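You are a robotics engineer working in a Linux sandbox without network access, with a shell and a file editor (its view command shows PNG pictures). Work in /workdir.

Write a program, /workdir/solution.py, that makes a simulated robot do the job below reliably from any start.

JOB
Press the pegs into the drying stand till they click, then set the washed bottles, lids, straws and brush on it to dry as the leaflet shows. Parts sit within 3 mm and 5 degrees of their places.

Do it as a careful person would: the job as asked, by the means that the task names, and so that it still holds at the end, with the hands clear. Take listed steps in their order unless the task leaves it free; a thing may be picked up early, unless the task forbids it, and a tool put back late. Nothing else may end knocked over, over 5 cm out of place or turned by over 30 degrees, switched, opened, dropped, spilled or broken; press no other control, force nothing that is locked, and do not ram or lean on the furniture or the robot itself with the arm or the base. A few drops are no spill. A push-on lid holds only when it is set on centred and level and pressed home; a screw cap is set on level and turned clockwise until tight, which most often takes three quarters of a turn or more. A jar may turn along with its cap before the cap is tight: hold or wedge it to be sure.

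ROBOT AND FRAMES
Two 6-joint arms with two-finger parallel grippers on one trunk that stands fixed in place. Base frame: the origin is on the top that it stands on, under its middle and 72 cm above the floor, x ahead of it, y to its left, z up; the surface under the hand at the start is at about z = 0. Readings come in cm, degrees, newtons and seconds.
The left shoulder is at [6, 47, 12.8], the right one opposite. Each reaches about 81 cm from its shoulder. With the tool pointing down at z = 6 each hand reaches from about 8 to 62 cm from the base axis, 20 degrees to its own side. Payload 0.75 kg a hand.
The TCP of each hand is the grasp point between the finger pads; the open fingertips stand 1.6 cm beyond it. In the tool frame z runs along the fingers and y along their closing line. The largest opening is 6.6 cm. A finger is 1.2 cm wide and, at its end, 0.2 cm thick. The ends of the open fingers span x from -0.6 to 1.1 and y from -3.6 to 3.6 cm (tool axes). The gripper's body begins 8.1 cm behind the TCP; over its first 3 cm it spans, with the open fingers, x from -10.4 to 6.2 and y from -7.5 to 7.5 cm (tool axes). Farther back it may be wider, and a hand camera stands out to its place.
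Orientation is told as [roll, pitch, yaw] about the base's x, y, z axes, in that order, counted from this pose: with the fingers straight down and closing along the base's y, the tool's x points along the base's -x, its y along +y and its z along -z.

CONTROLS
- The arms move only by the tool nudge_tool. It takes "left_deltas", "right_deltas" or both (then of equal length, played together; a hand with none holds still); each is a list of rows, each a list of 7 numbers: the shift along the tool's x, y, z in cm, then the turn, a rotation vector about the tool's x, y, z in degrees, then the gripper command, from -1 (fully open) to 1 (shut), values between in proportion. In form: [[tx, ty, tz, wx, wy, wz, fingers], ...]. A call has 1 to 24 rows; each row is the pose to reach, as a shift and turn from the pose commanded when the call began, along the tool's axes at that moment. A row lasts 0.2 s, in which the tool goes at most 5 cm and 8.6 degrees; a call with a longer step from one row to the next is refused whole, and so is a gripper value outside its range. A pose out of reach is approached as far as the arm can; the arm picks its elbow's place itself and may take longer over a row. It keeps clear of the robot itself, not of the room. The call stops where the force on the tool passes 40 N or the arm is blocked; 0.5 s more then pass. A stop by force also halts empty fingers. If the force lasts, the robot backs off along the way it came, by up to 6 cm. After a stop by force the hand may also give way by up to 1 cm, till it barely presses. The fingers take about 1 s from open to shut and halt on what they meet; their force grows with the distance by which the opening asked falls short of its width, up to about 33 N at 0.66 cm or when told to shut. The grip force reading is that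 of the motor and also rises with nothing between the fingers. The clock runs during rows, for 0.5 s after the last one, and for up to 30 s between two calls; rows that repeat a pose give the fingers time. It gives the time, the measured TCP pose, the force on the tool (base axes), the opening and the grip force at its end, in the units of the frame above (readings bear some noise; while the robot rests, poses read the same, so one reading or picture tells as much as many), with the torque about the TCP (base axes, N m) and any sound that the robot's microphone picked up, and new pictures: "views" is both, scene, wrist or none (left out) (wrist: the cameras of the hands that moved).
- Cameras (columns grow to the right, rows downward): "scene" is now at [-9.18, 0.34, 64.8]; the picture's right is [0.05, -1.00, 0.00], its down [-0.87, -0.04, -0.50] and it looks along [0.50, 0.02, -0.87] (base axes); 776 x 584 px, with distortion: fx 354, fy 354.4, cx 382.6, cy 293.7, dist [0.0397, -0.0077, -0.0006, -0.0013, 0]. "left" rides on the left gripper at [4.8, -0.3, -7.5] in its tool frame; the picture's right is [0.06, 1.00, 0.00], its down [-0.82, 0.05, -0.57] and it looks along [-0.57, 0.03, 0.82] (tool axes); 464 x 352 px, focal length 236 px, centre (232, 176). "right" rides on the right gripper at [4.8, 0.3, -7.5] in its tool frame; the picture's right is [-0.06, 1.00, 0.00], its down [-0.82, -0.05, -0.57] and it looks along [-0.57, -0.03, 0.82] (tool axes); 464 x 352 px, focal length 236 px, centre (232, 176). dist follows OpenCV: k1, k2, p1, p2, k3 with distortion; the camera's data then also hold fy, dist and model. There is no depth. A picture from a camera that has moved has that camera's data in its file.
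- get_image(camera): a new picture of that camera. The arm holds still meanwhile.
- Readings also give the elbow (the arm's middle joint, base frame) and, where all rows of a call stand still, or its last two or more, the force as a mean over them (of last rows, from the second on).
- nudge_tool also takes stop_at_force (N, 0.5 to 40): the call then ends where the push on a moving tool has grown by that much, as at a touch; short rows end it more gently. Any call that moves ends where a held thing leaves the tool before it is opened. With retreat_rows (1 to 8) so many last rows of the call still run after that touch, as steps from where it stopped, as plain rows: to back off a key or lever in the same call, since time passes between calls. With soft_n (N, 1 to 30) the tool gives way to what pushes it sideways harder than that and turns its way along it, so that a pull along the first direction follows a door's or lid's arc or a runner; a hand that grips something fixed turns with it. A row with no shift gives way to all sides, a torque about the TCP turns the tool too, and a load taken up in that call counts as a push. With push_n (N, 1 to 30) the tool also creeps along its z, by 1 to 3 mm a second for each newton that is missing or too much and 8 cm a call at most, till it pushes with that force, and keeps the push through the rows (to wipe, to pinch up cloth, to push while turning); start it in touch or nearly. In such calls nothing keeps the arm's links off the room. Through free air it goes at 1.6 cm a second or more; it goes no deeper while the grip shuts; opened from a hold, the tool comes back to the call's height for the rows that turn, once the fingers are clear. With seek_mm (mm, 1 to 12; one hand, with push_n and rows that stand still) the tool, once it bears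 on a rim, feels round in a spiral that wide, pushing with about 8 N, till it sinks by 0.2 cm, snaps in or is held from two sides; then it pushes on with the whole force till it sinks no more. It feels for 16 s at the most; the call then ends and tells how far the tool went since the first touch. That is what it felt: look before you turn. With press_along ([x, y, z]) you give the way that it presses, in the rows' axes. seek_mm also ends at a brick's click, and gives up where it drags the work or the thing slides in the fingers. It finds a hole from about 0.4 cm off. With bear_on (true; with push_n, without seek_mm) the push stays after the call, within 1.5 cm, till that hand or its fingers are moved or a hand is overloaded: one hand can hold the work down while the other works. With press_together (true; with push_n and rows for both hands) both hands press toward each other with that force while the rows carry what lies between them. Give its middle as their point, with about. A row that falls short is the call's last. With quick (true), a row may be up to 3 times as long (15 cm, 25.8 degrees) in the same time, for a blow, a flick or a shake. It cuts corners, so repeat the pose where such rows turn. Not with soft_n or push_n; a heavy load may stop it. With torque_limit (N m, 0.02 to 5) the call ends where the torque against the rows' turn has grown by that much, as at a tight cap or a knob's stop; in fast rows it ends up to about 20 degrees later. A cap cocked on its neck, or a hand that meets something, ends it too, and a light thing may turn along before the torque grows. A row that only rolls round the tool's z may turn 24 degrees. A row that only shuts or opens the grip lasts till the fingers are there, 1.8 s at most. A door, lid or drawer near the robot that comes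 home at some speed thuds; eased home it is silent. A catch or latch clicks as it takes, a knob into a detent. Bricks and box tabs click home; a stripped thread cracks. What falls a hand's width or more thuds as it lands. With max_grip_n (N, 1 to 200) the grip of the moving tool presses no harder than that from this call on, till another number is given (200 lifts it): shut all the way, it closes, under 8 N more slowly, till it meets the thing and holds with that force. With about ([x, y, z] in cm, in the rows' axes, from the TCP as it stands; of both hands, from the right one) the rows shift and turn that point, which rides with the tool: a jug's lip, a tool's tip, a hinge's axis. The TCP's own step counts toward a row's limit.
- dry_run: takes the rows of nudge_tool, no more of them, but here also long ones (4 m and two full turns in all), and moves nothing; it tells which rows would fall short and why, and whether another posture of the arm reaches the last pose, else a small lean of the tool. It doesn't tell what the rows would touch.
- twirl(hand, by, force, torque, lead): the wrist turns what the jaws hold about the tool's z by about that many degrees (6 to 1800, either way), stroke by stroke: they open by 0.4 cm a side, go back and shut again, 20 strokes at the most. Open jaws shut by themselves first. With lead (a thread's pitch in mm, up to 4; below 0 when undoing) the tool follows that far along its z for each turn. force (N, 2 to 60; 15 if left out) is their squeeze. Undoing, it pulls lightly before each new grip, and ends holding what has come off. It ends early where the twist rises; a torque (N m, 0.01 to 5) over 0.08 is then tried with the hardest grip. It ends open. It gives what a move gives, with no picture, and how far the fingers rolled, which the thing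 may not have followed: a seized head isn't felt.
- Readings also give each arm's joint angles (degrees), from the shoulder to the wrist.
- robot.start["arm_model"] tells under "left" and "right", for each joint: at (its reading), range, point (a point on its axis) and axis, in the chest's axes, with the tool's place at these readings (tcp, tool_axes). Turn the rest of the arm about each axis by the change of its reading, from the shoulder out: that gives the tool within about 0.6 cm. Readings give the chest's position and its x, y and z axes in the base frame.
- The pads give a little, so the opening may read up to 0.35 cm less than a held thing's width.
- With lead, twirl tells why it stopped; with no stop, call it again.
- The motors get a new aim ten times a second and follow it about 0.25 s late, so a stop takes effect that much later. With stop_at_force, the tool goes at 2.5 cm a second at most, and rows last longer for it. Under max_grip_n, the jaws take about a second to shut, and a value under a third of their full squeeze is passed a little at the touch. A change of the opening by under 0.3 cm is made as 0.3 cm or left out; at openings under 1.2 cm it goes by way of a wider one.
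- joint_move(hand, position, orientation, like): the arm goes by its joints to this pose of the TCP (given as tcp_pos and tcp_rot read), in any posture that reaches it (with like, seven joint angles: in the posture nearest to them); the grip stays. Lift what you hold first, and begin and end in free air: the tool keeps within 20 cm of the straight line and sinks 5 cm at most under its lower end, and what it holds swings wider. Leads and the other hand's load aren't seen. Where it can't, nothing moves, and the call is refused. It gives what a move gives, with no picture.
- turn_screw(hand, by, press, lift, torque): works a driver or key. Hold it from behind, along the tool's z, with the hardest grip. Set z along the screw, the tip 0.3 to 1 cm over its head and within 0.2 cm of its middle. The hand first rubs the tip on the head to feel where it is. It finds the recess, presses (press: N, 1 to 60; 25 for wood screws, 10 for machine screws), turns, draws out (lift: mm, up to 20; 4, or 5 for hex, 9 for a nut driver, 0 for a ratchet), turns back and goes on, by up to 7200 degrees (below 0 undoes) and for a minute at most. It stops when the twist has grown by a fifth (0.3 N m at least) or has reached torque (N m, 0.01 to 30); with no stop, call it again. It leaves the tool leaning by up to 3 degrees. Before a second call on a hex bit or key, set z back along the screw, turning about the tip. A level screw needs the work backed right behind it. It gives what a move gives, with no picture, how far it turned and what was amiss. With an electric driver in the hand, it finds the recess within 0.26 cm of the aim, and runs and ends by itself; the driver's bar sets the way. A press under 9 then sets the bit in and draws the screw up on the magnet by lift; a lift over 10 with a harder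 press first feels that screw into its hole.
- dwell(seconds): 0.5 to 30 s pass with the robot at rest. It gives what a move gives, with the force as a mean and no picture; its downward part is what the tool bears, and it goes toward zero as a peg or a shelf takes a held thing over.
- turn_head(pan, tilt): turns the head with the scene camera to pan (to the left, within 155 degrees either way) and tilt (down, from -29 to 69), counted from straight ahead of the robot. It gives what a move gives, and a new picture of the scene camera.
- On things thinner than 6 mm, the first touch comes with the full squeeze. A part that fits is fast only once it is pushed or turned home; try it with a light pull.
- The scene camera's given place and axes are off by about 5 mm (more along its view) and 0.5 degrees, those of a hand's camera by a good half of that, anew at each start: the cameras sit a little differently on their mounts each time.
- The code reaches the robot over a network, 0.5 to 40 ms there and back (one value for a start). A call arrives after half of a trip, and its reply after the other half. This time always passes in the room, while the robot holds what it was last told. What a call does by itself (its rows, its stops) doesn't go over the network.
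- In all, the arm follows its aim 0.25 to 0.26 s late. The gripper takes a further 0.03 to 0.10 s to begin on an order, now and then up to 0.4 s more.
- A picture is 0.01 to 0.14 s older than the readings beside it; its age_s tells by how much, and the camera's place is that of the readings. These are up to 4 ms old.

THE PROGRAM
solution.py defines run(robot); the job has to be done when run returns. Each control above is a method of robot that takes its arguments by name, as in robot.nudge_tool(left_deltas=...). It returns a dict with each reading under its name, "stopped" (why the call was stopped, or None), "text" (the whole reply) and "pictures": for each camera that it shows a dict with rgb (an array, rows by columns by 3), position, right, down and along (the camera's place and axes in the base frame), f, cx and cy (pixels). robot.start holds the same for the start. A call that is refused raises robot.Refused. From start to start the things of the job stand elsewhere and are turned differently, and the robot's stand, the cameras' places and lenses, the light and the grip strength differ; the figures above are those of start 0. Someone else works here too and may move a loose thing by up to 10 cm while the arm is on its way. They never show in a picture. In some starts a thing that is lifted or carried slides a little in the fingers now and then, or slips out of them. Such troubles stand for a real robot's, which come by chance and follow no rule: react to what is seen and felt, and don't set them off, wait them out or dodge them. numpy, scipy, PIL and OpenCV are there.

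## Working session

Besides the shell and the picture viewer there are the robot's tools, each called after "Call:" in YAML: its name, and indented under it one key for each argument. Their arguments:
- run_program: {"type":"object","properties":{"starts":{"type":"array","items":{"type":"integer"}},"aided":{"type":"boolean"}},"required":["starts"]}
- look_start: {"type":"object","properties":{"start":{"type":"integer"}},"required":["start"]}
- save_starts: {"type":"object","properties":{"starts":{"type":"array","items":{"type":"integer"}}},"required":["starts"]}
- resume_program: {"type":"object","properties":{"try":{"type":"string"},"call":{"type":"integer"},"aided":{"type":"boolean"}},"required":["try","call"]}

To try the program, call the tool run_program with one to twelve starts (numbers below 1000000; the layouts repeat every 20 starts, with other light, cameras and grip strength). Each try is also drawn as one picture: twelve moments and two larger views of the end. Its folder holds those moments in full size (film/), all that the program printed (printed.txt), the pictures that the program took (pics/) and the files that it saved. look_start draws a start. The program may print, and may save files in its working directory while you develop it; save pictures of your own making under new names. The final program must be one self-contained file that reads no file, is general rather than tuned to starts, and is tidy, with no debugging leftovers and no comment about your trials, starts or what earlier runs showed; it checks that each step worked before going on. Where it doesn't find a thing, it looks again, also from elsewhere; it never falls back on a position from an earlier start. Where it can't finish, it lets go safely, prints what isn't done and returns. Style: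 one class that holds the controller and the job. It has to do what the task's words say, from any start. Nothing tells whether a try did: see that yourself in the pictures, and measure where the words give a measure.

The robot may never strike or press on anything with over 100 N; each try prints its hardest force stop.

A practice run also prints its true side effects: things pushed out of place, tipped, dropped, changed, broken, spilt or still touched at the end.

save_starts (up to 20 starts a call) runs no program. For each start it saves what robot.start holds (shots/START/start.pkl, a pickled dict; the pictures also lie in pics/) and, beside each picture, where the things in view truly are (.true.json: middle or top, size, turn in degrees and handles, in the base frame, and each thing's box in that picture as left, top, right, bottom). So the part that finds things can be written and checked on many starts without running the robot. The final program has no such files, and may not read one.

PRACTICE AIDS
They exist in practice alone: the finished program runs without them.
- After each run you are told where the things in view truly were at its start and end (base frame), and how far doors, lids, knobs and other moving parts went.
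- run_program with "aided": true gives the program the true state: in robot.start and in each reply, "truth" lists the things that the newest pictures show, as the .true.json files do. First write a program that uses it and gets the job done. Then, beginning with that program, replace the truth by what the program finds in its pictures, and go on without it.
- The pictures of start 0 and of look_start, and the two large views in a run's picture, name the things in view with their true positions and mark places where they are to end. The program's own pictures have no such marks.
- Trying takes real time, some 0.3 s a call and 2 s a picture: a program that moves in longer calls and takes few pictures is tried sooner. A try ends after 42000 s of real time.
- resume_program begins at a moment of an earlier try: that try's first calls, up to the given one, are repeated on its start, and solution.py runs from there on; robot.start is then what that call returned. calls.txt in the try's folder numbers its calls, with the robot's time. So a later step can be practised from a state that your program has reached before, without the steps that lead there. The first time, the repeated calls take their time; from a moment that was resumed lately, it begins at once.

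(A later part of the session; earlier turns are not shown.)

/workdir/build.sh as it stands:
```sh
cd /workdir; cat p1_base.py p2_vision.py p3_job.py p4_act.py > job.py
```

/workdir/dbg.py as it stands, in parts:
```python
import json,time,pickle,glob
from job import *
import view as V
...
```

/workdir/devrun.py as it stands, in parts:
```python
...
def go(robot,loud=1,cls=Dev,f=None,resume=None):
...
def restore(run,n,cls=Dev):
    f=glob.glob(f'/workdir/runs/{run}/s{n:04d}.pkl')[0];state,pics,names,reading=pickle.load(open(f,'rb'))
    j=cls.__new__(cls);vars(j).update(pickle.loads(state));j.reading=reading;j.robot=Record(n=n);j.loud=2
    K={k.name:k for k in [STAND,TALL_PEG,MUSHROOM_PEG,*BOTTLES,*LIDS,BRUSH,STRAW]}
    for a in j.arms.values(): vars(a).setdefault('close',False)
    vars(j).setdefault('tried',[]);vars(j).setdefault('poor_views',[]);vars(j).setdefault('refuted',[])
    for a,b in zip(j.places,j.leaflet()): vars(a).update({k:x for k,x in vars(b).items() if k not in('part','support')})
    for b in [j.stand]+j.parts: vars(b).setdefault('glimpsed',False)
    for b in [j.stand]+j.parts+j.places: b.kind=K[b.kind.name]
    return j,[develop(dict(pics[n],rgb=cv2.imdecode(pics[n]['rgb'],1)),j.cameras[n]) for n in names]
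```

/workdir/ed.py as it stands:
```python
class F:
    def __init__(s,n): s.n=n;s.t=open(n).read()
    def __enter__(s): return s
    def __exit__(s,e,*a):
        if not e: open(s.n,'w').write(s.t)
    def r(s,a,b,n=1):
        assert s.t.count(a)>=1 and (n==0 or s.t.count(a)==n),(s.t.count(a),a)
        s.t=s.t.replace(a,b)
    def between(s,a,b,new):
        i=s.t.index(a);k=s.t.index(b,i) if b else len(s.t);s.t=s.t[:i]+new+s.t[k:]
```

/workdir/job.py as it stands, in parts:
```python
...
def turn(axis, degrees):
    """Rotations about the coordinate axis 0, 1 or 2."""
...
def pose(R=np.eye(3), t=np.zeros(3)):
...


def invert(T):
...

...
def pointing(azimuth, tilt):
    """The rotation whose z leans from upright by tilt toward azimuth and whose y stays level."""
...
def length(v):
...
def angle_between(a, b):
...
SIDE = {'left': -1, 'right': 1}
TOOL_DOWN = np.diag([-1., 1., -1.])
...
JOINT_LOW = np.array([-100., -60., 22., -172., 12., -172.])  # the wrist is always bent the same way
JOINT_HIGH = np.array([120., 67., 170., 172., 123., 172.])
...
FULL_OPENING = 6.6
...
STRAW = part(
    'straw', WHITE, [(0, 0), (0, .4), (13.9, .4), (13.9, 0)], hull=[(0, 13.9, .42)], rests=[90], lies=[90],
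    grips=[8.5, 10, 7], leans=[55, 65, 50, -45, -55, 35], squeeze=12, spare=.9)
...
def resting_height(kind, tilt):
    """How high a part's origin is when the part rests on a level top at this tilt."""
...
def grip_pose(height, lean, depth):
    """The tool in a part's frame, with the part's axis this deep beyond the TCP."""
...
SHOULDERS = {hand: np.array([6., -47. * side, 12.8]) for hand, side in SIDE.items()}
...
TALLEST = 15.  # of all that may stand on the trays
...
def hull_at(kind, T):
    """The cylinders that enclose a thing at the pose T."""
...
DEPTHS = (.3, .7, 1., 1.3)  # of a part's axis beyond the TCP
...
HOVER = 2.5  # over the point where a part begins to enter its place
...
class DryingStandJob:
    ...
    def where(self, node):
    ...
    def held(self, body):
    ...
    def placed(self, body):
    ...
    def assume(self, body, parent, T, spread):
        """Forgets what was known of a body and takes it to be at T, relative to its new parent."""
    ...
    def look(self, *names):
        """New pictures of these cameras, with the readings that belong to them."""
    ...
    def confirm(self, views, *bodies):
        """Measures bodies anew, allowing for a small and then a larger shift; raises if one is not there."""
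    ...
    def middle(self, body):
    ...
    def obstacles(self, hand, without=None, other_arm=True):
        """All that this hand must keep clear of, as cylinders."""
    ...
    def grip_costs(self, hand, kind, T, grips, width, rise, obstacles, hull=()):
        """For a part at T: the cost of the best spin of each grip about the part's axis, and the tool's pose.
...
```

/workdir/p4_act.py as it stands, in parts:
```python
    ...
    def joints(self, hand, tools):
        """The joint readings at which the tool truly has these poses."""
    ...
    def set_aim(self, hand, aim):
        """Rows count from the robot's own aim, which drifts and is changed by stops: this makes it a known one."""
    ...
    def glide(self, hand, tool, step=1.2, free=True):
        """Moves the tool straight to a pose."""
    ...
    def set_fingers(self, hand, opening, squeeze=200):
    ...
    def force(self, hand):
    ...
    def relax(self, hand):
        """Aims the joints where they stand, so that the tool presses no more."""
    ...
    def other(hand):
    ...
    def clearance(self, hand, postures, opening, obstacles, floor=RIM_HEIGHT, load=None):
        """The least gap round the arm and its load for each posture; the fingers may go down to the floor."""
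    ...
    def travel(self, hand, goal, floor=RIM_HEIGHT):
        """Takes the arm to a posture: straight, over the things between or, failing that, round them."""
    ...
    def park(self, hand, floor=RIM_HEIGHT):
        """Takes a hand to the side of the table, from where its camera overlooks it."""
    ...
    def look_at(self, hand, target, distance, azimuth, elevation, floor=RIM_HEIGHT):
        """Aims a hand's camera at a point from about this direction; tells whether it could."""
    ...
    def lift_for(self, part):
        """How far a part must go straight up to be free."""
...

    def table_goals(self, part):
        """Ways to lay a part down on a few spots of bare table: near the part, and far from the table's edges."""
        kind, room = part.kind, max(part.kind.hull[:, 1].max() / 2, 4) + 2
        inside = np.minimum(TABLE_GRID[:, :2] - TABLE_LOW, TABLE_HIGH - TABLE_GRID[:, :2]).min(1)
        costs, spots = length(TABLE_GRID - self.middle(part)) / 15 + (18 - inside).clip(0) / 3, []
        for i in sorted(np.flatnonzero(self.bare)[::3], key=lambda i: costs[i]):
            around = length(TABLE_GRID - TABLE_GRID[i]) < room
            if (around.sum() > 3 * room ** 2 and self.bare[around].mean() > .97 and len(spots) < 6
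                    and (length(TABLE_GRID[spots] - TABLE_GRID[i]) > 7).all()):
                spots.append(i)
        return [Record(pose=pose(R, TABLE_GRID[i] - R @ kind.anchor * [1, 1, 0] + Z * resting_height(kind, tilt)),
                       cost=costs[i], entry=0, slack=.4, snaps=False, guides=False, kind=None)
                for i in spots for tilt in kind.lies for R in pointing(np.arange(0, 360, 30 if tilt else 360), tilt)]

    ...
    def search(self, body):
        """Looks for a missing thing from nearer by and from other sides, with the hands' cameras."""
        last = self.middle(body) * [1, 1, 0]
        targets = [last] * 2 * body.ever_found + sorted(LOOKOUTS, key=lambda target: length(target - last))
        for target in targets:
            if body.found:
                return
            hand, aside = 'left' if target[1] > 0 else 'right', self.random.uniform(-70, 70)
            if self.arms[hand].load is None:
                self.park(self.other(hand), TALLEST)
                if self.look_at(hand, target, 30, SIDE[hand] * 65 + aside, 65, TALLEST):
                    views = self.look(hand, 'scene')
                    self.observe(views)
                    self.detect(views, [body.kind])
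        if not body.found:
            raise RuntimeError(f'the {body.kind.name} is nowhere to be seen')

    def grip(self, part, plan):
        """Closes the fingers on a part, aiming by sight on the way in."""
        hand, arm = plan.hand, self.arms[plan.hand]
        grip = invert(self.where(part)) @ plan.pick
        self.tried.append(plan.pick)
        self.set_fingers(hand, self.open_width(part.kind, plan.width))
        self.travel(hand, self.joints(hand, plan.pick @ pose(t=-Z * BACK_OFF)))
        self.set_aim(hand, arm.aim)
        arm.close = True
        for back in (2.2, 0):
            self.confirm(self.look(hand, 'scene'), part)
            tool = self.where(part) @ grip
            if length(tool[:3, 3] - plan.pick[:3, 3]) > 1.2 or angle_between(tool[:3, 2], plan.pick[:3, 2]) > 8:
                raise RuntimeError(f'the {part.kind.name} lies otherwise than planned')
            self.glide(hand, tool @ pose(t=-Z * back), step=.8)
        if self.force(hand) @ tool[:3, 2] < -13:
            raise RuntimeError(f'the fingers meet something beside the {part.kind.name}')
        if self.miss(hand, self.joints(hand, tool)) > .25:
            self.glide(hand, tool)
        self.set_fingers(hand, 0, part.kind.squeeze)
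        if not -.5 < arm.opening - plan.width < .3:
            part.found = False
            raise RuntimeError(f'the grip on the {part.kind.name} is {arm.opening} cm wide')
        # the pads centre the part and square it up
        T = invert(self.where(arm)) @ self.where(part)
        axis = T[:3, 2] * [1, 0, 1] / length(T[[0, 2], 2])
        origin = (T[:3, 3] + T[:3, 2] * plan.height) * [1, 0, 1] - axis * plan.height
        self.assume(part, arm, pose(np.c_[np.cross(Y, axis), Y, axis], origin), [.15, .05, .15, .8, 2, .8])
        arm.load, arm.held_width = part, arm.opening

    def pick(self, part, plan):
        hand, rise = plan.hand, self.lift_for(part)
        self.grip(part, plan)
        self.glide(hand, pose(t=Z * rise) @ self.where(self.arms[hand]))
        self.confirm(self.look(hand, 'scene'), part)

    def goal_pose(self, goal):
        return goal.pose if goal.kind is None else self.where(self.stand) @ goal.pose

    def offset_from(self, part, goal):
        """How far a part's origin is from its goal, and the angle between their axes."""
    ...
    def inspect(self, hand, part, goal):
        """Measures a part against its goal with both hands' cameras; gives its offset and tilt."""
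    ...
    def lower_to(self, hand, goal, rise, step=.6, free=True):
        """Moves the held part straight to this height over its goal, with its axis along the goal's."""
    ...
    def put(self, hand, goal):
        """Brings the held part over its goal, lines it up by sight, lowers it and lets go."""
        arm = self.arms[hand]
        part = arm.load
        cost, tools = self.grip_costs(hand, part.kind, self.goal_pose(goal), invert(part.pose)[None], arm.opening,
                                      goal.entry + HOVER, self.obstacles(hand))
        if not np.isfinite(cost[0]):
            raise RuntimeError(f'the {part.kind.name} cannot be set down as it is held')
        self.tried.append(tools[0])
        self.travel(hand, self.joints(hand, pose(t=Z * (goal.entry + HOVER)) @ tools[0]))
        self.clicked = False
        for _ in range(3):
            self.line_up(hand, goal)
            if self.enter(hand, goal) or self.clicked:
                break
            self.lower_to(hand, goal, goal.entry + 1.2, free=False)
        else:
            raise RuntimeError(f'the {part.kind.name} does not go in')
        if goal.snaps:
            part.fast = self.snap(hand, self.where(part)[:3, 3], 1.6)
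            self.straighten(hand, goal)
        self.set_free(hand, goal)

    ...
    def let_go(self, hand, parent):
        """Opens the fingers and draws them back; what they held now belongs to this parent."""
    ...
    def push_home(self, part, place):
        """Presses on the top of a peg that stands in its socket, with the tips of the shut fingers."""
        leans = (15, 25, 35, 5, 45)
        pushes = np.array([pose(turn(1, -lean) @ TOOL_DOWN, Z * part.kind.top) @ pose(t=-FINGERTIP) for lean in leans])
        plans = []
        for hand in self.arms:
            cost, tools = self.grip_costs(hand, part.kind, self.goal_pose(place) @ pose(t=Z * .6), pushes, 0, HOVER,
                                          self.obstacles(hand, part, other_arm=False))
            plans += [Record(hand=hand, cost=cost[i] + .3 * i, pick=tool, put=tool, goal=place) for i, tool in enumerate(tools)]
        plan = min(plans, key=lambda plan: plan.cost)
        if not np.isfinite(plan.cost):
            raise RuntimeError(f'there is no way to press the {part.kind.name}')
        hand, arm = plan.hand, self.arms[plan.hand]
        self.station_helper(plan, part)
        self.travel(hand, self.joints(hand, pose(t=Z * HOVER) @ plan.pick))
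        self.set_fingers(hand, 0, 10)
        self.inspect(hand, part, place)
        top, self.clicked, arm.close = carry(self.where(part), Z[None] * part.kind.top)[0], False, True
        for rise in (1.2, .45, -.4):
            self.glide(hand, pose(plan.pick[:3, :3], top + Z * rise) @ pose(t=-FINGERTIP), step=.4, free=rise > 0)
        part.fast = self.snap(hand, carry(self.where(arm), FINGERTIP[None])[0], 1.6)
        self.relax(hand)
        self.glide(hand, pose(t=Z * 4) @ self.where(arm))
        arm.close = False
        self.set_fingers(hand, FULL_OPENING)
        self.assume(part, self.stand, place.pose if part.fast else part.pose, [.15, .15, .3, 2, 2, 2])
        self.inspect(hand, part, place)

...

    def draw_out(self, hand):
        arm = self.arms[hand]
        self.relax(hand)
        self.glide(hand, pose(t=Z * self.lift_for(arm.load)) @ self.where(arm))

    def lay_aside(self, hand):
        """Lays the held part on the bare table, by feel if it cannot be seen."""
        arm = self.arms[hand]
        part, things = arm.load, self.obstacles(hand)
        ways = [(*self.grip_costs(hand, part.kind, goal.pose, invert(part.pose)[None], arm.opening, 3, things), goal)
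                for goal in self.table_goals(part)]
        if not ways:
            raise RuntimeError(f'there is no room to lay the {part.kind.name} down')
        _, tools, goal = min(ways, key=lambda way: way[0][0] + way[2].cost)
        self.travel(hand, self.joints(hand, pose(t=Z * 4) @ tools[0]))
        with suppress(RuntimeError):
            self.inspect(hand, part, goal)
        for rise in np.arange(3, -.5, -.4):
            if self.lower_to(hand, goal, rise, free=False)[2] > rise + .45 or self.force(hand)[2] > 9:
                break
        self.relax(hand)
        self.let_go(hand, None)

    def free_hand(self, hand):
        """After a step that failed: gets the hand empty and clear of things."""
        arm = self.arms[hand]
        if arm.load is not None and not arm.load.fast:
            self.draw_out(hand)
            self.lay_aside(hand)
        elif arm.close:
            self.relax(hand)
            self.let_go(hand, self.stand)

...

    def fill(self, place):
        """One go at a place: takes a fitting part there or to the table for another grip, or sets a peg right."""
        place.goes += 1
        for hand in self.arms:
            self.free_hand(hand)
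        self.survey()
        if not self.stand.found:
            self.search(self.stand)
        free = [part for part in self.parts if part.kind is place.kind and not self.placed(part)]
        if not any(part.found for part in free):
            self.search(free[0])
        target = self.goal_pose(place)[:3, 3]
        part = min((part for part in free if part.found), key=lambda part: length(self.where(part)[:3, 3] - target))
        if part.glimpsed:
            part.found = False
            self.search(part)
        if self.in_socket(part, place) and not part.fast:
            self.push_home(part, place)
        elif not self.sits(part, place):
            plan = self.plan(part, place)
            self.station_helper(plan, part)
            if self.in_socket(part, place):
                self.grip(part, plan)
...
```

View /workdir/v/a.png

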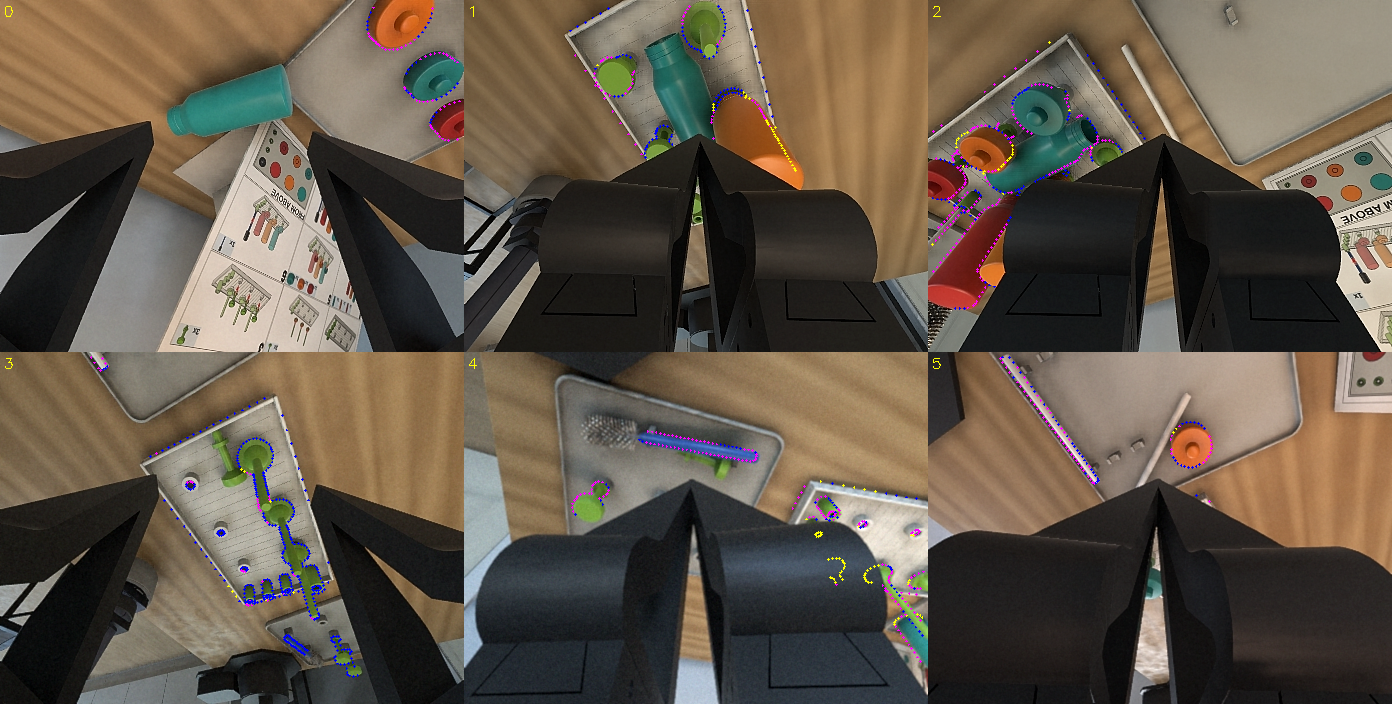

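```bash
cd /workdir && sed -n '/^\[647/,/^\[670/p' runs/024_start319/log.txt | cut -c1-200 | head -30; cat > t21.py <<'E'
from devrun import *
import job
CASES=[('024_start306',428,8),('024_start307',463,8),('024_start307',682,14),('024_start310',204,3),('024_start319',205,4),('024_start319',692,15)]
for run,n,pi in CASES:
    j,v=restore(run,n);j.loud=0
    place=j.places[pi];kind=place.kind
    part=min((p for p in j.parts if p.kind is kind and p.found and not j.placed(p)),key=lambda p:abs(j.where(p)[2,2])+.1*j.middle(p)[2])
    T=j.where(part);print(run,kind.name,j.middle(part),'tilt',angle_between(T[:3,2],Z),'over',T[2,3]-resting_height(kind,angle_between(T[:3,2],Z)))
    shape=kind.solids[0]
    hs={'mushroom peg':[5.7,3.4,.6],'straw':[3,5,7,9,11]}.get(kind.name,[12.5,10,7.5,5,1])
    leans=[s*l for l in (30,45,60,75,90,105,120,135,150) for s in (1,-1)]
    for spare in (kind.spare,.8):
      old=kind.spare;kind.spare=spare
      for h in hs:
        w=2*np.interp(h,shape.h,shape.r);ways=[(h,l,d) for l in leans for d in (0.3,.7,1,1.3,1.5)]
        G=np.array([grip_pose(*x) for x in ways])
        for hand in j.arms:
            c,t=j.grip_costs(hand,kind,T,G,w,3,j.obstacles(hand,part,False),hull_at(kind,T))
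            if np.isfinite(c).any(): print('  spare',spare,'h',h,'w %.1f'%w,hand,[(ways[i][1:],round(c[i],1)) for i in np.argsort(c)[:5] if np.isfinite(c[i])])
      kind.spare=old
E
python3 t21.py
```

```text
[647 1518s]   obs [] wrong []
[647 1518s]   obs [('straw', 97.0, 0.98)] wrong []
[647 1518s] ADOPT straw [27.33 24.33  0.76] tilt 91 [([27.5, 23.9, 0.8], 90)]
[647 1518s] PLAN straw left cost 8.8 h 8.5 lean 65 at [27.33 24.33  0.76] q [ 68.   3. 137. -44.  39. -42.] [ 85.  33.  89. -90.  36. 108.]  0.2s
[653 1531s]   obs [('straw', 74.0, 1.0)] wrong []
[654 1534s]   glide [-0.05 -0.09  0.03] [-0.5 -0.7  2.7]
[655 1535s]   obs [('straw', 77.0, 0.99)] wrong []
[656 1537s]   glide [-0.16 -0.24  0.42] [-8.3  2.5 17.1]
[656 1537s] TRACE fill > pick > grip
Setback: the fingers meet something beside the straw
[659 1542s]   glide [ 0.02 -0.15 -0.06] [ 0.8 -0.2 -5.9]
[660 1542s]   obs [] wrong []
[660 1542s] PLAN straw left cost 4.1 h 7.0 lean 55 at [19.28 31.71  1.72] q [ 64.  10. 129. -14.  72. -20.] [ 86.  38.  77. -64.  44.  88.]  0.2s
[666 1554s]   obs [('straw', 84.0, 0.99)] wrong []
[667 1556s]   glide [ 0.18 -0.08 -0.04] [ 0.7 -1.6  2.7]
[668 1557s]   obs [('straw', 83.0, 0.95)] wrong []
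[669 1559s]   glide [ 0.12 -0.14  0.08] [ 0.8 -2.4  6.7]
[670 1560s]   glide [ 0.12 -0.11  0.06] [ 2.2 -4.4  6.8]
024_start306 teal bottle [48.51 16.7   2.69] tilt 81.74543855161015 over -0.4819694307024802
  spare 1.8 h 7.5 w 5.1 left [((90, 1.3), np.float64(22.3)), ((90, 1.5), np.float64(22.4))]
  spare 1.8 h 5 w 5.1 left [((-75, 1.5), np.float64(8.6)), ((-75, 1.3), np.float64(8.8)), ((75, 1.5), np.float64(9.4)), ((-75, 1), np.float64(9.5)), ((75, 1.3), np.float64(9.6))]
  spare 1.8 h 1 w 3.5 left [((-60, 1.5), np.float64(8.7)), ((-75, 1.5), np.float64(8.9)), ((-60, 1.3), np.float64(9.3)), ((-75, 1.3), np.float64(9.3)), ((-75, 1), np.float64(10.1))]
  spare 0.8 h 7.5 w 5.1 left [((90, 1), np.float64(19.3)), ((90, 1.3), np.float64(19.8)), ((90, 0.7), np.float64(20.2)), ((90, 1.5), np.float64(20.8)), ((-90, 0.7), np.float64(24.9))]
  spare 0.8 h 5 w 5.1 left [((-75, 1.5), np.float64(9.2)), ((-75, 1.3), np.float64(9.3)), ((-75, 1), np.float64(9.5)), ((-75, 0.7), np.float64(10.1)), ((75, 1.5), np.float64(10.1))]
  spare 0.8 h 1 w 3.5 left [((-75, 1.5), np.float64(8.9)), ((-75, 1.3), np.float64(9.3)), ((-75, 1), np.float64(10.1)), ((75, 1.3), np.float64(12.7)), ((75, 1.5), np.float64(12.7))]
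024_start307 teal bottle [26.47  5.08  3.35] tilt 90.1125081100899 over 0.7715144851017484
  spare 1.8 h 12.5 w 5.1 left [((90, 1.5), np.float64(9.9)), ((90, 1.3), np.float64(10.3)), ((90, 1), np.float64(10.9)), ((90, 0.7), np.float64(12.2))]
  spare 1.8 h 12.5 w 5.1 right [((-90, 1.5), np.float64(10.6)), ((-90, 1.3), np.float64(11.1)), ((-90, 1), np.float64(12.0))]
  spare 1.8 h 5 w 5.1 left [((90, 1.5), np.float64(8.6)), ((90, 1.3), np.float64(8.7)), ((90, 1), np.float64(9.3)), ((90, 0.7), np.float64(10.3))]
  spare 1.8 h 5 w 5.1 right [((-90, 1.5), np.float64(9.5)), ((-90, 1.3), np.float64(9.5)), ((-90, 1), np.float64(10.0)), ((-90, 0.7), np.float64(10.9))]
  spare 0.8 h 12.5 w 5.1 left [((90, 1.5), np.float64(11.2)), ((90, 1.3), np.float64(11.8))]
  spare 0.8 h 12.5 w 5.1 right [((-90, 1.5), np.float64(12.1))]
  spare 0.8 h 5 w 5.1 left [((90, 1.5), np.float64(9.2)), ((90, 1.3), np.float64(9.4)), ((90, 1), np.float64(9.6)), ((90, 0.7), np.float64(9.9))]
  spare 0.8 h 5 w 5.1 right [((-90, 1.5), np.float64(10.1)), ((-90, 1.3), np.float64(10.2)), ((-90, 1), np.float64(10.3)), ((-90, 0.7), np.float64(10.5))]
024_start307 straw [29.46 19.63  0.51] tilt 89.92022660739917 over 0.08302693971452202
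  spare 0.9 h 3 w 0.8 left [((-60, 1.5), np.float64(2.2)), ((60, 1.5), np.float64(2.3)), ((-60, 1.3), np.float64(2.9)), ((60, 1.3), np.float64(3.1)), ((-105, 1.5), np.float64(4.2))]
  spare 0.9 h 5 w 0.8 left [((-75, 1.5), np.float64(1.8)), ((75, 1.5), np.float64(1.9)), ((-75, 1.3), np.float64(2.3)), ((75, 1.3), np.float64(2.4)), ((-60, 1.5), np.float64(2.7))]
  spare 0.9 h 7 w 0.8 left [((-75, 1.5), np.float64(1.4)), ((75, 1.5), np.float64(1.6)), ((-75, 1.3), np.float64(1.8)), ((75, 1.3), np.float64(2.1)), ((90, 1.5), np.float64(2.6))]
  spare 0.9 h 9 w 0.8 left [((-90, 1.5), np.float64(1.1)), ((-90, 1.3), np.float64(1.3)), ((90, 1.5), np.float64(1.4)), ((90, 1.3), np.float64(1.6)), ((-75, 1.5), np.float64(2.2))]
  spare 0.9 h 11 w 0.8 left [((-90, 1.5), np.float64(1.1)), ((-105, 1.5), np.float64(1.2)), ((-90, 1.3), np.float64(1.3)), ((90, 1.5), np.float64(1.5)), ((105, 1.5), np.float64(1.6))]
  spare 0.8 h 3 w 0.8 left [((60, 1.5), np.float64(2.3)), ((-60, 1.5), np.float64(2.4)), ((-60, 1.3), np.float64(2.9)), ((60, 1.3), np.float64(3.1)), ((-105, 1.5), np.float64(4.1))]
  spare 0.8 h 5 w 0.8 left [((-75, 1.5), np.float64(1.9)), ((75, 1.5), np.float64(2.0)), ((-75, 1.3), np.float64(2.3)), ((75, 1.3), np.float64(2.4)), ((-60, 1.5), np.float64(2.7))]
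  spare 0.8 h 7 w 0.8 left [((-75, 1.5), np.float64(1.5)), ((75, 1.5), np.float64(1.8)), ((-75, 1.3), np.float64(1.8)), ((75, 1.3), np.float64(2.1)), ((90, 1.5), np.float64(2.7))]
  spare 0.8 h 9 w 0.8 left [((-90, 1.5), np.float64(1.2)), ((-90, 1.3), np.float64(1.3)), ((90, 1.5), np.float64(1.6)), ((90, 1.3), np.float64(1.6)), ((-75, 1.5), np.float64(2.2))]
  spare 0.8 h 11 w 0.8 left [((-90, 1.5), np.float64(1.2)), ((-105, 1.5), np.float64(1.3)), ((-90, 1.3), np.float64(1.3)), ((90, 1.5), np.float64(1.6)), ((-105, 1.3), np.float64(1.6))]
024_start310 mushroom peg [25.8  11.99  2.02] tilt 83.67110267292139 over 0.7168666671990053
  spare 1.8 h 3.4 w 1.0 left [((90, 1.5), np.float64(9.6)), ((105, 1.5), np.float64(12.1)), ((-90, 1.5), np.float64(12.2)), ((-105, 1.5), np.float64(12.8))]
  spare 1.8 h 3.4 w 1.0 right [((-60, 1.5), np.float64(10.2))]
  spare 1.8 h 0.6 w 0.0 left [((-105, 1.5), np.float64(2.4)), ((-90, 1.5), np.float64(2.6)), ((105, 1.5), np.float64(2.6)), ((-90, 1.3), np.float64(2.6)), ((-120, 1.5), np.float64(2.6))]
  spare 0.8 h 5.7 w 3.1 left [((75, 1.5), np.float64(5.0)), ((60, 1.5), np.float64(6.1)), ((-60, 1.5), np.float64(7.1)), ((60, 1.3), np.float64(9.1)), ((75, 1.3), np.float64(9.2))]
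  spare 0.8 h 5.7 w 3.1 right [((-60, 1.5), np.float64(5.3)), ((-75, 1.5), np.float64(9.1)), ((-60, 1.3), np.float64(9.4)), ((-75, 1.3), np.float64(9.6))]
  spare 0.8 h 3.4 w 1.0 left [((105, 1.5), np.float64(6.2)), ((-105, 1.5), np.float64(6.8)), ((135, 1.5), np.float64(8.6)), ((135, 1.3), np.float64(9.3)), ((90, 1.5), np.float64(9.3))]
  spare 0.8 h 3.4 w 1.0 right [((-60, 1.5), np.float64(9.8)), ((-60, 1.3), np.float64(10.4))]
024_start319 mushroom peg [ 20.56 -31.11   1.7 ] tilt 82.47077523628619 over 0.44351655498431Traceback (most recent call last):
  File "/workdir/t21.py", line 5, in <module>
    j,v=restore(run,n);j.loud=0
        ~~~~~~~^^^^^^^
  File "/workdir/devrun.py", line 94, in restore
    f=glob.glob(f'/workdir/runs/{run}/s{n:04d}.pkl')[0];state,pics,names,reading=pickle.load(open(f,'rb'))
      ~~~~~~~~~~~~~~~~~~~~~~~~~~~~~~~~~~~~~~~~~~~~~~^^^
IndexError: list index out of range
```

```bash
cd /workdir && cp job.py job_024.py && python3 - <<'E'
from ed import F
with F('p1_base.py') as f:
    f.r('''def part(name, colour, profile, hull, rests, lies, grips, leans, squeeze, spare=1.8, extras=()):''',
        '''def part(name, colour, profile, hull, rests, lies, grips, leans, holds, squeeze, spare=1.8, extras=()):''')
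    f.r('''    best first; squeeze: grip force; spare: how much wider than the part the fingers open.
''','''    best first; holds: heights at which to take it from across, out of a tight spot; squeeze: grip force; spare: how
    much wider than the part the fingers open.
''')
    f.r('''lies=lies, grips=grips, leans=leans, squeeze=squeeze, spare=spare, top=shape.h.max(),
                  anchor=Z * shape.h.max() / 2)''','''lies=lies, grips=grips, leans=leans, holds=holds, squeeze=squeeze, spare=spare, top=shape.h.max(),
                  anchor=Z * shape.h.max() / 2)''')
    f.r("leans=[35, 45, 25, 55, 65, -35, -50], squeeze=33)","leans=[35, 45, 25, 55, 65, -35, -50], holds=[5, 8, 11], squeeze=33)")
    f.r("leans=[25, 35, 45, 55, 65, 125, 145, -30, -45], squeeze=33)","leans=[25, 35, 45, 55, 65, 125, 145, -30, -45], holds=[5.7, 3.4], squeeze=33)")
    f.r("leans=[55, 65, 45, 35, -125, -115, -135, -45, 135], squeeze=20)","leans=[55, 65, 45, 35, -125, -115, -135, -45, 135], holds=[7.5, 5, 10, 12.5, 1],\n    squeeze=20)")
    f.r("leans=[30, 40, 20, 50, 60, 10, -20, -35, -125, -145, 135], squeeze=15)","leans=[30, 40, 20, 50, 60, 10, -20, -35, -125, -145, 135], holds=[1.], squeeze=15)")
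    f.r("leans=[55, 65, 50, -45, -55, 35], squeeze=25,","leans=[55, 65, 50, -45, -55, 35], holds=[10, 7, 4], squeeze=25,")
    f.r("leans=[55, 65, 50, -45, -55, 35], squeeze=12, spare=.9)","leans=[55, 65, 50, -45, -55, 35], holds=[7, 4.5, 9.5, 2, 12], squeeze=12, spare=.9)")
    f.r('''END_FOR_END =''','''DEPTHS = (.3, .7, 1., 1.3)  # of a part's axis beyond the TCP
ACROSS = (90, -90, 75, -75, 105, -105, 60, -60, 120, -120)
END_FOR_END =''')
    f.between('def grip_pose(',None,'''def grip_set(kind, heights, leans, spare):
    """Ways to take a part: the tool's poses in the part's frame with their costs, and the openings that they need."""
    ways = [(pose(turn(1, -lean) @ TOOL_DOWN, Z * height) @ pose(t=[-.3, 0, -depth]), height,
             .4 * i + .35 * k + 1.2 * depth ** 2)
            for i, height in enumerate(heights) for k, lean in enumerate(leans) for depth in DEPTHS]
    poses, heights, cost = map(np.array, zip(*ways))
    width = 2 * np.interp(heights[0], kind.solids[0].h, kind.solids[0].r)
    return Record(poses=poses, heights=heights, cost=cost, width=width, opening=min(width + spare, FULL_OPENING))
''')
with F('p2_vision.py') as f:
    f.r('''    return np.where((room > 0).all(-1), cost, np.inf)


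''','''    return np.where((room > 0).all(-1), cost, np.inf)


def in_range(q):
    """Whether the joints can take all of these postures, at a pinch."""
    return ((q > JOINT_LOW - 6) & (q < JOINT_HIGH + 2)).all()

''')
with F('p3_job.py') as f:
    f.r("DEPTHS = (.3, .7, 1., 1.3)  # of a part's axis beyond the TCP\n","")
    f.r("glimpsed=False, fast=False)","glimpsed=False, fast=False, misses=0)")
with F('p4_act.py') as f:
    f.r('''                self.set_aim(hand, arm.angles)
            if arm.load''','''                self.set_aim(hand, arm.angles)
                self.set_aim(self.other(hand), self.arms[self.other(hand)].aim)
            if arm.load''')
    f.r("if not ((path > JOINT_LOW - 6) & (path < JOINT_HIGH + 2) & (hops < 40)).all():","if not (in_range(path) and hops.max() < 40):")
    f.r('''        if not np.isfinite(goal).all():
            raise RuntimeError(f'the {hand} arm cannot reach its pose')
''','''        if not in_range(goal):
            raise RuntimeError(f'the {hand} arm cannot reach its pose')
''')
    f.r('''        gaps = self.clearance(hand, ends, arm.opening, obstacles, floor, arm.load)

''','''        gaps = self.clearance(hand, ends, arm.opening, obstacles, floor, arm.load)
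        if gaps[1] < -1:
            raise RuntimeError(f'something is where the {hand} arm is to go')

''')
    f.between('''    @staticmethod
    def grips_of''','''    def stations''','')
    f.r("def grip_costs(self, hand, kind, T, grips, width, rise, obstacles, hull=()):","def grip_costs(self, hand, kind, T, grips, opening, rise, obstacles, hull=()):")
    f.r("self.open_width(kind, width), things, floor)","min(opening, FULL_OPENING), things, floor)")
    f.between('''    @staticmethod
    def open_width''','''    def table_goals''','''    def lift_for(self, part):
        """How far a part must go straight up to be free of its place and of all that is low."""
        T, middle = self.where(part), self.middle(part)
        mouths = [self.goal_pose(place)[:3, 3] + Z * place.entry for place in self.places if place.kind is part.kind]
        rises = [mouth[2] + 1.5 - T[2, 3] for mouth in mouths if T[2, 2] > .8 and length((mouth - middle)[:2]) < 2.5]
        above_table = T[2, 3] - resting_height(part.kind, angle_between(T[:3, 2], Z))
        return max([4 - above_table if self.held(part) else 3., 0.] + rises)

    def plan(self, part, place):
        """A hand and a grip that take a part to its place or, failing that, to a spot on the table for a new grip."""
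        kind, usual = part.kind, grip_set(part.kind, part.kind.grips, part.kind.leans, part.kind.spare)
        hands = sorted(self.arms, key=lambda hand: length(SHOULDERS[hand] - self.middle(part)))
        things = {hand: self.obstacles(hand, part, other_arm=False) for hand in hands}
        ends = [part.pose] + [part.pose @ END_FOR_END] * (kind is STRAW)

        def taking(hand, grips, end):
            return self.grip_costs(hand, kind, self.where(part.parent) @ end, grips.poses, grips.opening,
                                   self.lift_for(part), things[hand], hull_at(kind, self.where(part)))

        def laying(hand, grips, goal):
            return self.grip_costs(hand, kind, self.goal_pose(goal), grips.poses, grips.opening, goal.entry + HOVER,
                                   things[hand])

        def best(hand, grips, end, picks, puts, goal, onward):
            cost = picks[0] + puts[0] + grips.cost + onward
            i = cost.argmin()
            return Record(hand=hand, cost=cost[i], end=end, pick=picks[1][i], put=puts[1][i], goal=goal,
                          height=grips.heights[i], width=grips.width, opening=grips.opening)

        def settled():
            return np.isfinite(min(plan.cost for plan in plans)) and part.misses < 3

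        placing, plans = {}, []
        for hand in hands:
            placing[hand] = laying(hand, usual, place)
            plans += [best(hand, usual, end, taking(hand, usual, end), placing[hand], place, 0) for end in ends]
            if settled() and min(plan.cost for plan in plans) < 12:
                break
        goals = [] if settled() else self.table_goals(part, kind.lies)
        for goal in goals:
            goal.lying = {hand: laying(hand, usual, goal) for hand in hands}
            goal.cost += min((goal.lying[hand][0] + placing[hand][0] + usual.cost).min() for hand in hands)
        goals = [goal for goal in goals if np.isfinite(goal.cost)]
        for grips in [usual] + [grip_set(kind, [height], ACROSS, .8) for height in kind.holds]:
            for hand in [] if settled() else hands:
                picks = taking(hand, grips, ends[-1])
                for goal in goals * int(np.isfinite(picks[0]).any()):
                    puts = goal.lying[hand] if grips is usual else laying(hand, grips, goal)
                    plans.append(best(hand, grips, ends[-1], picks, puts, goal, goal.cost))
        plan = min(plans, key=lambda plan: plan.cost)
        if not np.isfinite(plan.cost):
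            raise RuntimeError(f'there is no way to grip the {kind.name}')
        if plan.end is not part.pose:
            self.assume(part, part.parent, plan.end, [.3, .3, .2, 1, 1, 1])
        return plan

''')
E
grep -n "for hand in \[\] if" p4_act.py; grep -h "PLAN.*bottle" runs/023_*/log.txt | cut -c1-190 | head -30
```

```text
275:            for hand in [] if settled() else hands:
[267 553s] PLAN red bottle left cost 10.2 h 9.5 lean -125 at [39.67 34.16  7.44] q [  39.    2.  147. -109.   38.  144.] [ 97.  15. 120. -29.  70. -37.] [ 3.96 13.51  2.56] 11.8s
[291 610s] PLAN red bottle left cost 2.3 h 9.5 lean 55 at [10.33 16.69  2.51] q [ 54.   6. 134.  45.  54.  53.] [ 81.  34.  77. -60.  60.  96.]  0.3s
[324 673s] PLAN orange bottle left cost 10.0 h 9.5 lean -125 at [39.09 42.46  7.34] q [ 37.   9. 136. -71.  59. 139.] [ 66.   2. 140.  52.  47.  57.] [14.04 22.49  2.56] 10.1s
[348 729s] PLAN orange bottle left cost 2.2 h 9.5 lean 55 at [ 7.91 19.1   2.43] q [107.  17. 117. -23.  74. -31.] [ 79.  21.  99. -64.  58. 106.]  0.3s
[381 798s] PLAN teal bottle left cost 9.0 h 9.5 lean -125 at [40.07 25.98  7.42] q [ 56.  21. 116. -63.  66. 132.] [102.   9. 130. -41.  57. -50.] [ 2.03 17.    2.56] 17.2s
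[405 855s] PLAN teal bottle left cost 2.4 h 9.5 lean 55 at [ 9.08 16.54  2.35] q [ 60.  15. 120.  32.  67.  42.] [  35.   10.  115.   67.   59. -113.]  0.8s
[271 551s] PLAN red bottle left cost 10.1 h 5.5 lean -125 at [39.23 31.72  7.48] q [ 48.  -1. 139. -82.  45. 124.] [103.  12. 123. -25.  70. -34.] [ 3.96 17.51  2.56] 8.9s
[294 604s] PLAN red bottle left cost 2.5 h 9.5 lean 55 at [10.02 20.9   2.56] q [ 49.   0. 141.  44.  53.  48.] [ 82.  31.  81. -61.  55.  95.]  0.3s
[328 669s] PLAN orange bottle left cost 11.5 h 7.5 lean -125 at [39.13 39.93  7.36] q [ 41.   7. 134. -69.  60. 133.] [ 45.  56.  45.  30.  56. 122.] [47.    1.97  2.56] 7.9s
[353 726s] PLAN orange bottle right cost 2.4 h 9.5 lean 55 at [46.96 -4.94  2.43] q [ 32.  37.  80.  44.  51. 105.] [ 80.  33.  76. -53.  76. 106.]  0.2s
[387 795s] PLAN teal bottle left cost 9.0 h 9.5 lean -125 at [39.3  23.44  7.41] q [ 57.  13. 129. -83.  47. 132.] [ 99.   5. 135. -28.  64. -34.] [ 3.96 20.51  2.56] 9.6s
[413 858s] PLAN teal bottle left cost 3.1 h 9.5 lean 55 at [ 9.95 24.18  2.49] q [ 44.  -3. 146.  41.  55.  43.] [ 80.  10. 114. -65.  59. 113.]  0.4s
[282 578s] PLAN red bottle left cost 10.5 h 5.5 lean -125 at [38.91 36.42  7.44] q [ 39.  -8. 147. -94.  37. 126.] [102.  10. 128. -28.  68. -33.] [ 4.96 19.51  2.56] 7.9s
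[306 632s] PLAN red bottle left cost 2.6 h 9.5 lean 55 at [10.73 22.82  2.66] q [ 45.  -2. 144.  41.  54.  46.] [ 82.  34.  76. -61.  60.  95.]  0.3s
[336 690s] PLAN orange bottle left cost 9.3 h 9.5 lean -125 at [39.   44.69  7.3 ] q [ -25.    7.  140.   75.   55. -140.] [103.   6. 133. -43.  56. -50.] [ 2.03 19.    2.56] 9.0s
[361 754s] PLAN orange bottle left cost 2.0 h 9.5 lean 55 at [ 9.09 18.55  2.52] q [ 59.  13. 123.  31.  67.  39.] [ 81.  24.  92. -62.  65. 107.]  0.4s
[392 815s] PLAN teal bottle left cost 10.8 h 9.5 lean -125 at [38.97 28.23  7.35] q [ 54.  26. 107. -53.  79. 135.] [103.   1. 143. -36.  62. -59.] [ 3.03 28.    2.56] 7.9s
[417 872s] PLAN teal bottle left cost 2.4 h 9.5 lean 55 at [10.15 28.85  2.58] q [ 45.   2. 139.  25.  66.  27.] [ 79.  11. 113. -66.  60. 113.]  0.3s
[273 572s] PLAN red bottle left cost 9.4 h 5.5 lean -125 at [40.16 31.51  7.43] q [ 44.  -1. 138. -80.  46. 117.] [105.   3. 137. -35.  60. -52.] [ 4.03 21.    2.56] 9.0s
[296 626s] PLAN red bottle left cost 1.9 h 9.5 lean 55 at [11.   21.34  2.54] q [ 51.  10. 127.  34.  71.  29.] [ 78.  34.  75. -55.  66.  89.]  0.3s
[329 689s] PLAN orange bottle left cost 9.2 h 9.5 lean -125 at [40.25 39.69  7.31] q [ 36.   8. 139. -76.  55. 131.] [ 58.  -0. 143.  54.  52.  46.] [16.04 24.49  2.56] 11.3s
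[353 744s] PLAN orange bottle left cost 2.2 h 9.5 lean 55 at [ 9.77 21.45  2.51] q [103.  13. 123. -21.  74. -38.] [ 78.  25.  92. -55.  71. 102.]  0.4s
[384 806s] PLAN teal bottle left cost 10.2 h 9.5 lean -125 at [40.17 23.18  7.4 ] q [ 55.  18. 122. -70.  58. 123.] [108.  -6. 150. -35.  59. -48.] [ 1.03 27.    2.56] 18.1s
[409 863s] PLAN teal bottle left cost 2.4 h 9.5 lean 55 at [ 7.93 27.27  2.5 ] q [ 48.   1. 141.  33.  67.  25.] [ 79.  14. 109. -55.  73. 112.]  0.4s
[265 538s] PLAN red bottle left cost 9.3 h 9.5 lean -125 at [39.49 31.4   7.43] q [  44.    4.  143. -102.   40.  139.] [100.   7. 132. -42.  56. -52.] [ 3.03 18.    2.56] 11.0s
[289 596s] PLAN red bottle left cost 2.0 h 9.5 lean 55 at [ 9.99 18.27  2.52] q [ 57.  14. 122.  31.  68.  38.] [ 80.  29.  84. -63.  52.  93.]  0.3s
[325 665s] PLAN orange bottle left cost 10.1 h 9.5 lean -125 at [39.47 39.5   7.32] q [ 39.   7. 140. -82.  52. 137.] [101.  11. 126. -27.  69. -35.] [ 1.96 16.51  2.56] 9.1s
[349 721s] PLAN orange bottle left cost 2.7 h 9.5 lean 55 at [ 8.22 19.62  2.53] q [ 53.   1. 141.  45.  53.  49.] [ 80.  25.  91. -60.  69. 107.]  0.4s
[383 786s] PLAN teal bottle left cost 9.6 h 9.5 lean -125 at [39.47 23.05  7.38] q [ 53.  11. 134. -97.  40. 134.] [ 66.   5. 136.  50.  48.  57.] [15.04 20.49  2.56] 17.1s
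[409 843s] PLAN teal bottle left cost 2.6 h 9.5 lean 55 at [ 9.26 16.69  2.5 ] q [103.  20. 112. -25.  75. -36.] [  34.   11.  113.   65.   62. -116.]  0.6s
```

```bash
cd /workdir && python3 - <<'E'
from ed import F
with F('p4_act.py') as f:
    f.between('''        T, middle = self.where(part), self.middle(part)
        mouths''','''    def plan(''','''        T, middle = self.where(part), self.middle(part)
        lowest = T[2, 3] - resting_height(part.kind, angle_between(T[:3, 2], Z))
        mouths = [self.goal_pose(place)[:3, 3] + Z * place.entry for place in self.places if place.kind is part.kind]
        tops = [mouth[2] + 1.5 for mouth in mouths if abs(T[2, 2]) > .8 and length((mouth - middle)[:2]) < 2.5]
        return max([max(lowest, 4) if self.held(part) else lowest + 3] + tops) - lowest

''')
    f.r("def table_goals(self, part):","def table_goals(self, part, tilts):")
    f.r("for i in spots for tilt in kind.lies for R in pointing(np.arange(0, 360, 30 if tilt else 360), tilt)]",
        "for i in spots for tilt in tilts for R in pointing(np.arange(0, 360, 30 if tilt % 180 else 360), tilt)]")
    f.r("self.set_fingers(hand, self.open_width(part.kind, plan.width))","self.set_fingers(hand, plan.opening)")
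    f.r('''                self.park(self.other(hand), TALLEST)
                if self.look_at(hand, target, 30, SIDE[hand] * 65 + aside, 65, TALLEST):
''','''                self.park(self.other(hand), TALLEST)
                if self.look_at(hand, target, 30, SIDE[hand] * 65 + aside, 65, TALLEST):
                    self.set_fingers(hand, FULL_OPENING)
''')
    f.r('''        self.glide(hand, pose(t=Z * rise) @ self.where(self.arms[hand]))
        self.confirm(self.look(hand, 'scene'), part)
''','''        self.glide(hand, pose(t=Z * rise) @ self.where(self.arms[hand]))
        part.misses = 0
        with suppress(RuntimeError):  # the opening has shown that it is held; some grips hide it from these cameras
            self.confirm(self.look(hand, 'scene'), part)
''')
    f.r('''invert(part.pose)[None], arm.opening,
                                      goal.entry + HOVER, self.obstacles(hand))''','''invert(part.pose)[None],
                                      arm.opening + goal_spare, goal.entry + HOVER, self.obstacles(hand))'''.replace('goal_spare','part.kind.spare'))
    f.r("pushes, 0, HOVER,","pushes, 1, HOVER,")
    f.between('''    def draw_out''','''    def free_hand''','''    def draw_out(self, hand):
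        arm = self.arms[hand]
        self.relax(hand)
        rise = self.lift_for(arm.load)
        if rise > .7:
            self.glide(hand, pose(t=Z * rise) @ self.where(arm))

    def lay_aside(self, hand):
        """Lowers the held part till it or the fingers touch the bare table, level if the grip allows, and lets go."""
        arm = self.arms[hand]
        part, things = arm.load, self.obstacles(hand)
        for tilts in (part.kind.lies, (60, 120), (0, 30, 150, 180)):
            ways = [(*self.grip_costs(hand, part.kind, pose(t=Z * 2) @ goal.pose, invert(part.pose)[None],
                                      arm.opening + part.kind.spare, 2, things), goal)
                    for goal in self.table_goals(part, tilts)]
            ways = [(cost[0] + goal.cost, tools[0], goal) for cost, tools, goal in ways if np.isfinite(cost[0])]
            if ways:
                break
        else:
            raise RuntimeError(f'there is no room to lay the {part.kind.name} down')
        _, tool, goal = min(ways, key=lambda way: way[0])
        self.travel(hand, self.joints(hand, pose(t=Z * 2) @ tool))
        with suppress(RuntimeError):
            self.inspect(hand, part, goal)
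        for rise in np.arange(3, -.5, -.4):
            if self.lower_to(hand, goal, rise, free=False)[2] > rise + .45 or self.force(hand)[2] > 9:
                break
        self.relax(hand)
        self.let_go(hand, None)

''')
    f.r('''        target = self.goal_pose(place)[:3, 3]
        part = min((part for part in free if part.found), key=lambda part: length(self.where(part)[:3, 3] - target))
        if part.glimpsed:
''','''        part = min((part for part in free if part.found), key=lambda part: self.turn_of(part, place))
        part.misses += 1
        if part.glimpsed or part.misses % 3 == 0:
''')
    f.r('''    def fill(self, place):''','''    def turn_of(self, part, place):
        """Orders the parts for a place: one that is at it already, else the nearest, but stubborn ones last."""
        distance = length(self.offset_from(part, place)[0])
        return distance + 100 * (part.misses // 4) * (distance > 3)

    def fill(self, place):''')
with F('devrun.py') as f:
    f.r("for b in [j.stand]+j.parts: vars(b).setdefault('glimpsed',False)","for b in [j.stand]+j.parts: vars(b).setdefault('glimpsed',False);vars(b).setdefault('misses',0)")
E
sh build.sh; grep -n "open_width\|grips_of\|best_plan\|part_pose\|grip_pose" job.py *.py | grep -v "^job_\|^t[0-9]"; cat t18.py | head -40
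```

```text
from devrun import *
class Stop(Exception): pass
class Off(Dev):
    def follow(s,hand,path,step,free=True): s.arms[hand].angles=np.array(path[-1]);print('  moved',hand,np.array(path).round().tolist())
    def set_fingers(s,hand,o,squeeze=200): s.arms[hand].opening=o
    def set_aim(s,hand,aim): raise Stop
    def travel(s,hand,goal,floor=RIM_HEIGHT):
        t=time.time()
        try: super().travel(hand,goal,floor);print('  travel %.1fs'%(time.time()-t))
        except RuntimeError:
            a=s.arms[hand];ends=np.array([a.angles,goal]);ob=s.obstacles(hand)
            print('FAIL',hand,ends.round(),s.clearance(hand,ends,a.opening,ob,floor,a.load),s.tool_at(hand,ends)[:,:3,3],'other',s.arms[s.other(hand)].angles.round(),s.where(s.arms[s.other(hand)])[:3,3]);raise
for run,n,k in (('022_start107',308,7),('022_start111',609,13),('022_start104',464,None)):
    j,v=restore(run,n,Off);j.loud=0
    try:
        if k is None:
            j.confirm(v,j.arms['left'].load)
            j.travel('left',j.joints('left',pose(t=Z*2.5)@j.tool_at('left',np.array([69,1,137,36,45,70.]))))
        else:
            j.observe(v);place=j.places[k];target=j.goal_pose(place)[:3,3]
            part=min((p for p in j.parts if p.kind is place.kind and not j.placed(p)),key=lambda part: length(j.where(part)[:3, 3] - target))
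            j.bare[:]=j.bare
            plan=j.plan(part,place);j.station_helper(plan,part);j.grip(part,plan)
    except (Stop,RuntimeError) as e: print(repr(e))
print('-----')
def why(s,hand,goal,floor=RIM_HEIGHT):
    arm=s.arms[hand];ends, obstacles = np.array([arm.angles, goal]), s.obstacles(hand);tools=s.tool_at(hand,ends)
    gaps = s.clearance(hand, ends, arm.opening, obstacles, floor, arm.load)
    for rise in (4,10,19):
        lifts=np.full(2,rise);above = s.joints(hand, pose(t=lifts[:, None] * Z) @ tools)
        ok=np.isfinite(posture_cost(above))
        above = np.where(ok[:, None], above, ends - np.outer(lifts, np.eye(6)[1]))
        path=subdivide(hand,np.array([ends[0],*above,ends[1]]),1.6,5)
        gone = np.cumsum(length(np.diff(s.balls(hand, np.vstack([ends[:1], path]), 0), axis=0)).max(1))
        wanted = np.minimum.reduce([gaps[0] + .25 * gone, gaps[1] + .25 * (gone[-1] - gone), np.full(len(path), 1.8)])
        c=s.clearance(hand, path, arm.opening, obstacles, floor, arm.load)
        print(rise,ok,np.round(c,1));print('   ',np.round(wanted,1))
        i=(c-wanted).argmin();b=s.balls(hand,path[i:i+1],arm.opening)[0,:-4];g=cylinder_gaps(b,obstacles)-BALL_RADII[:-4];print('   worst',i,g.argmin(),g.min(),b[g.argmin()])
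class Off2(Off):
    def travel(s,hand,goal,floor=RIM_HEIGHT):
```

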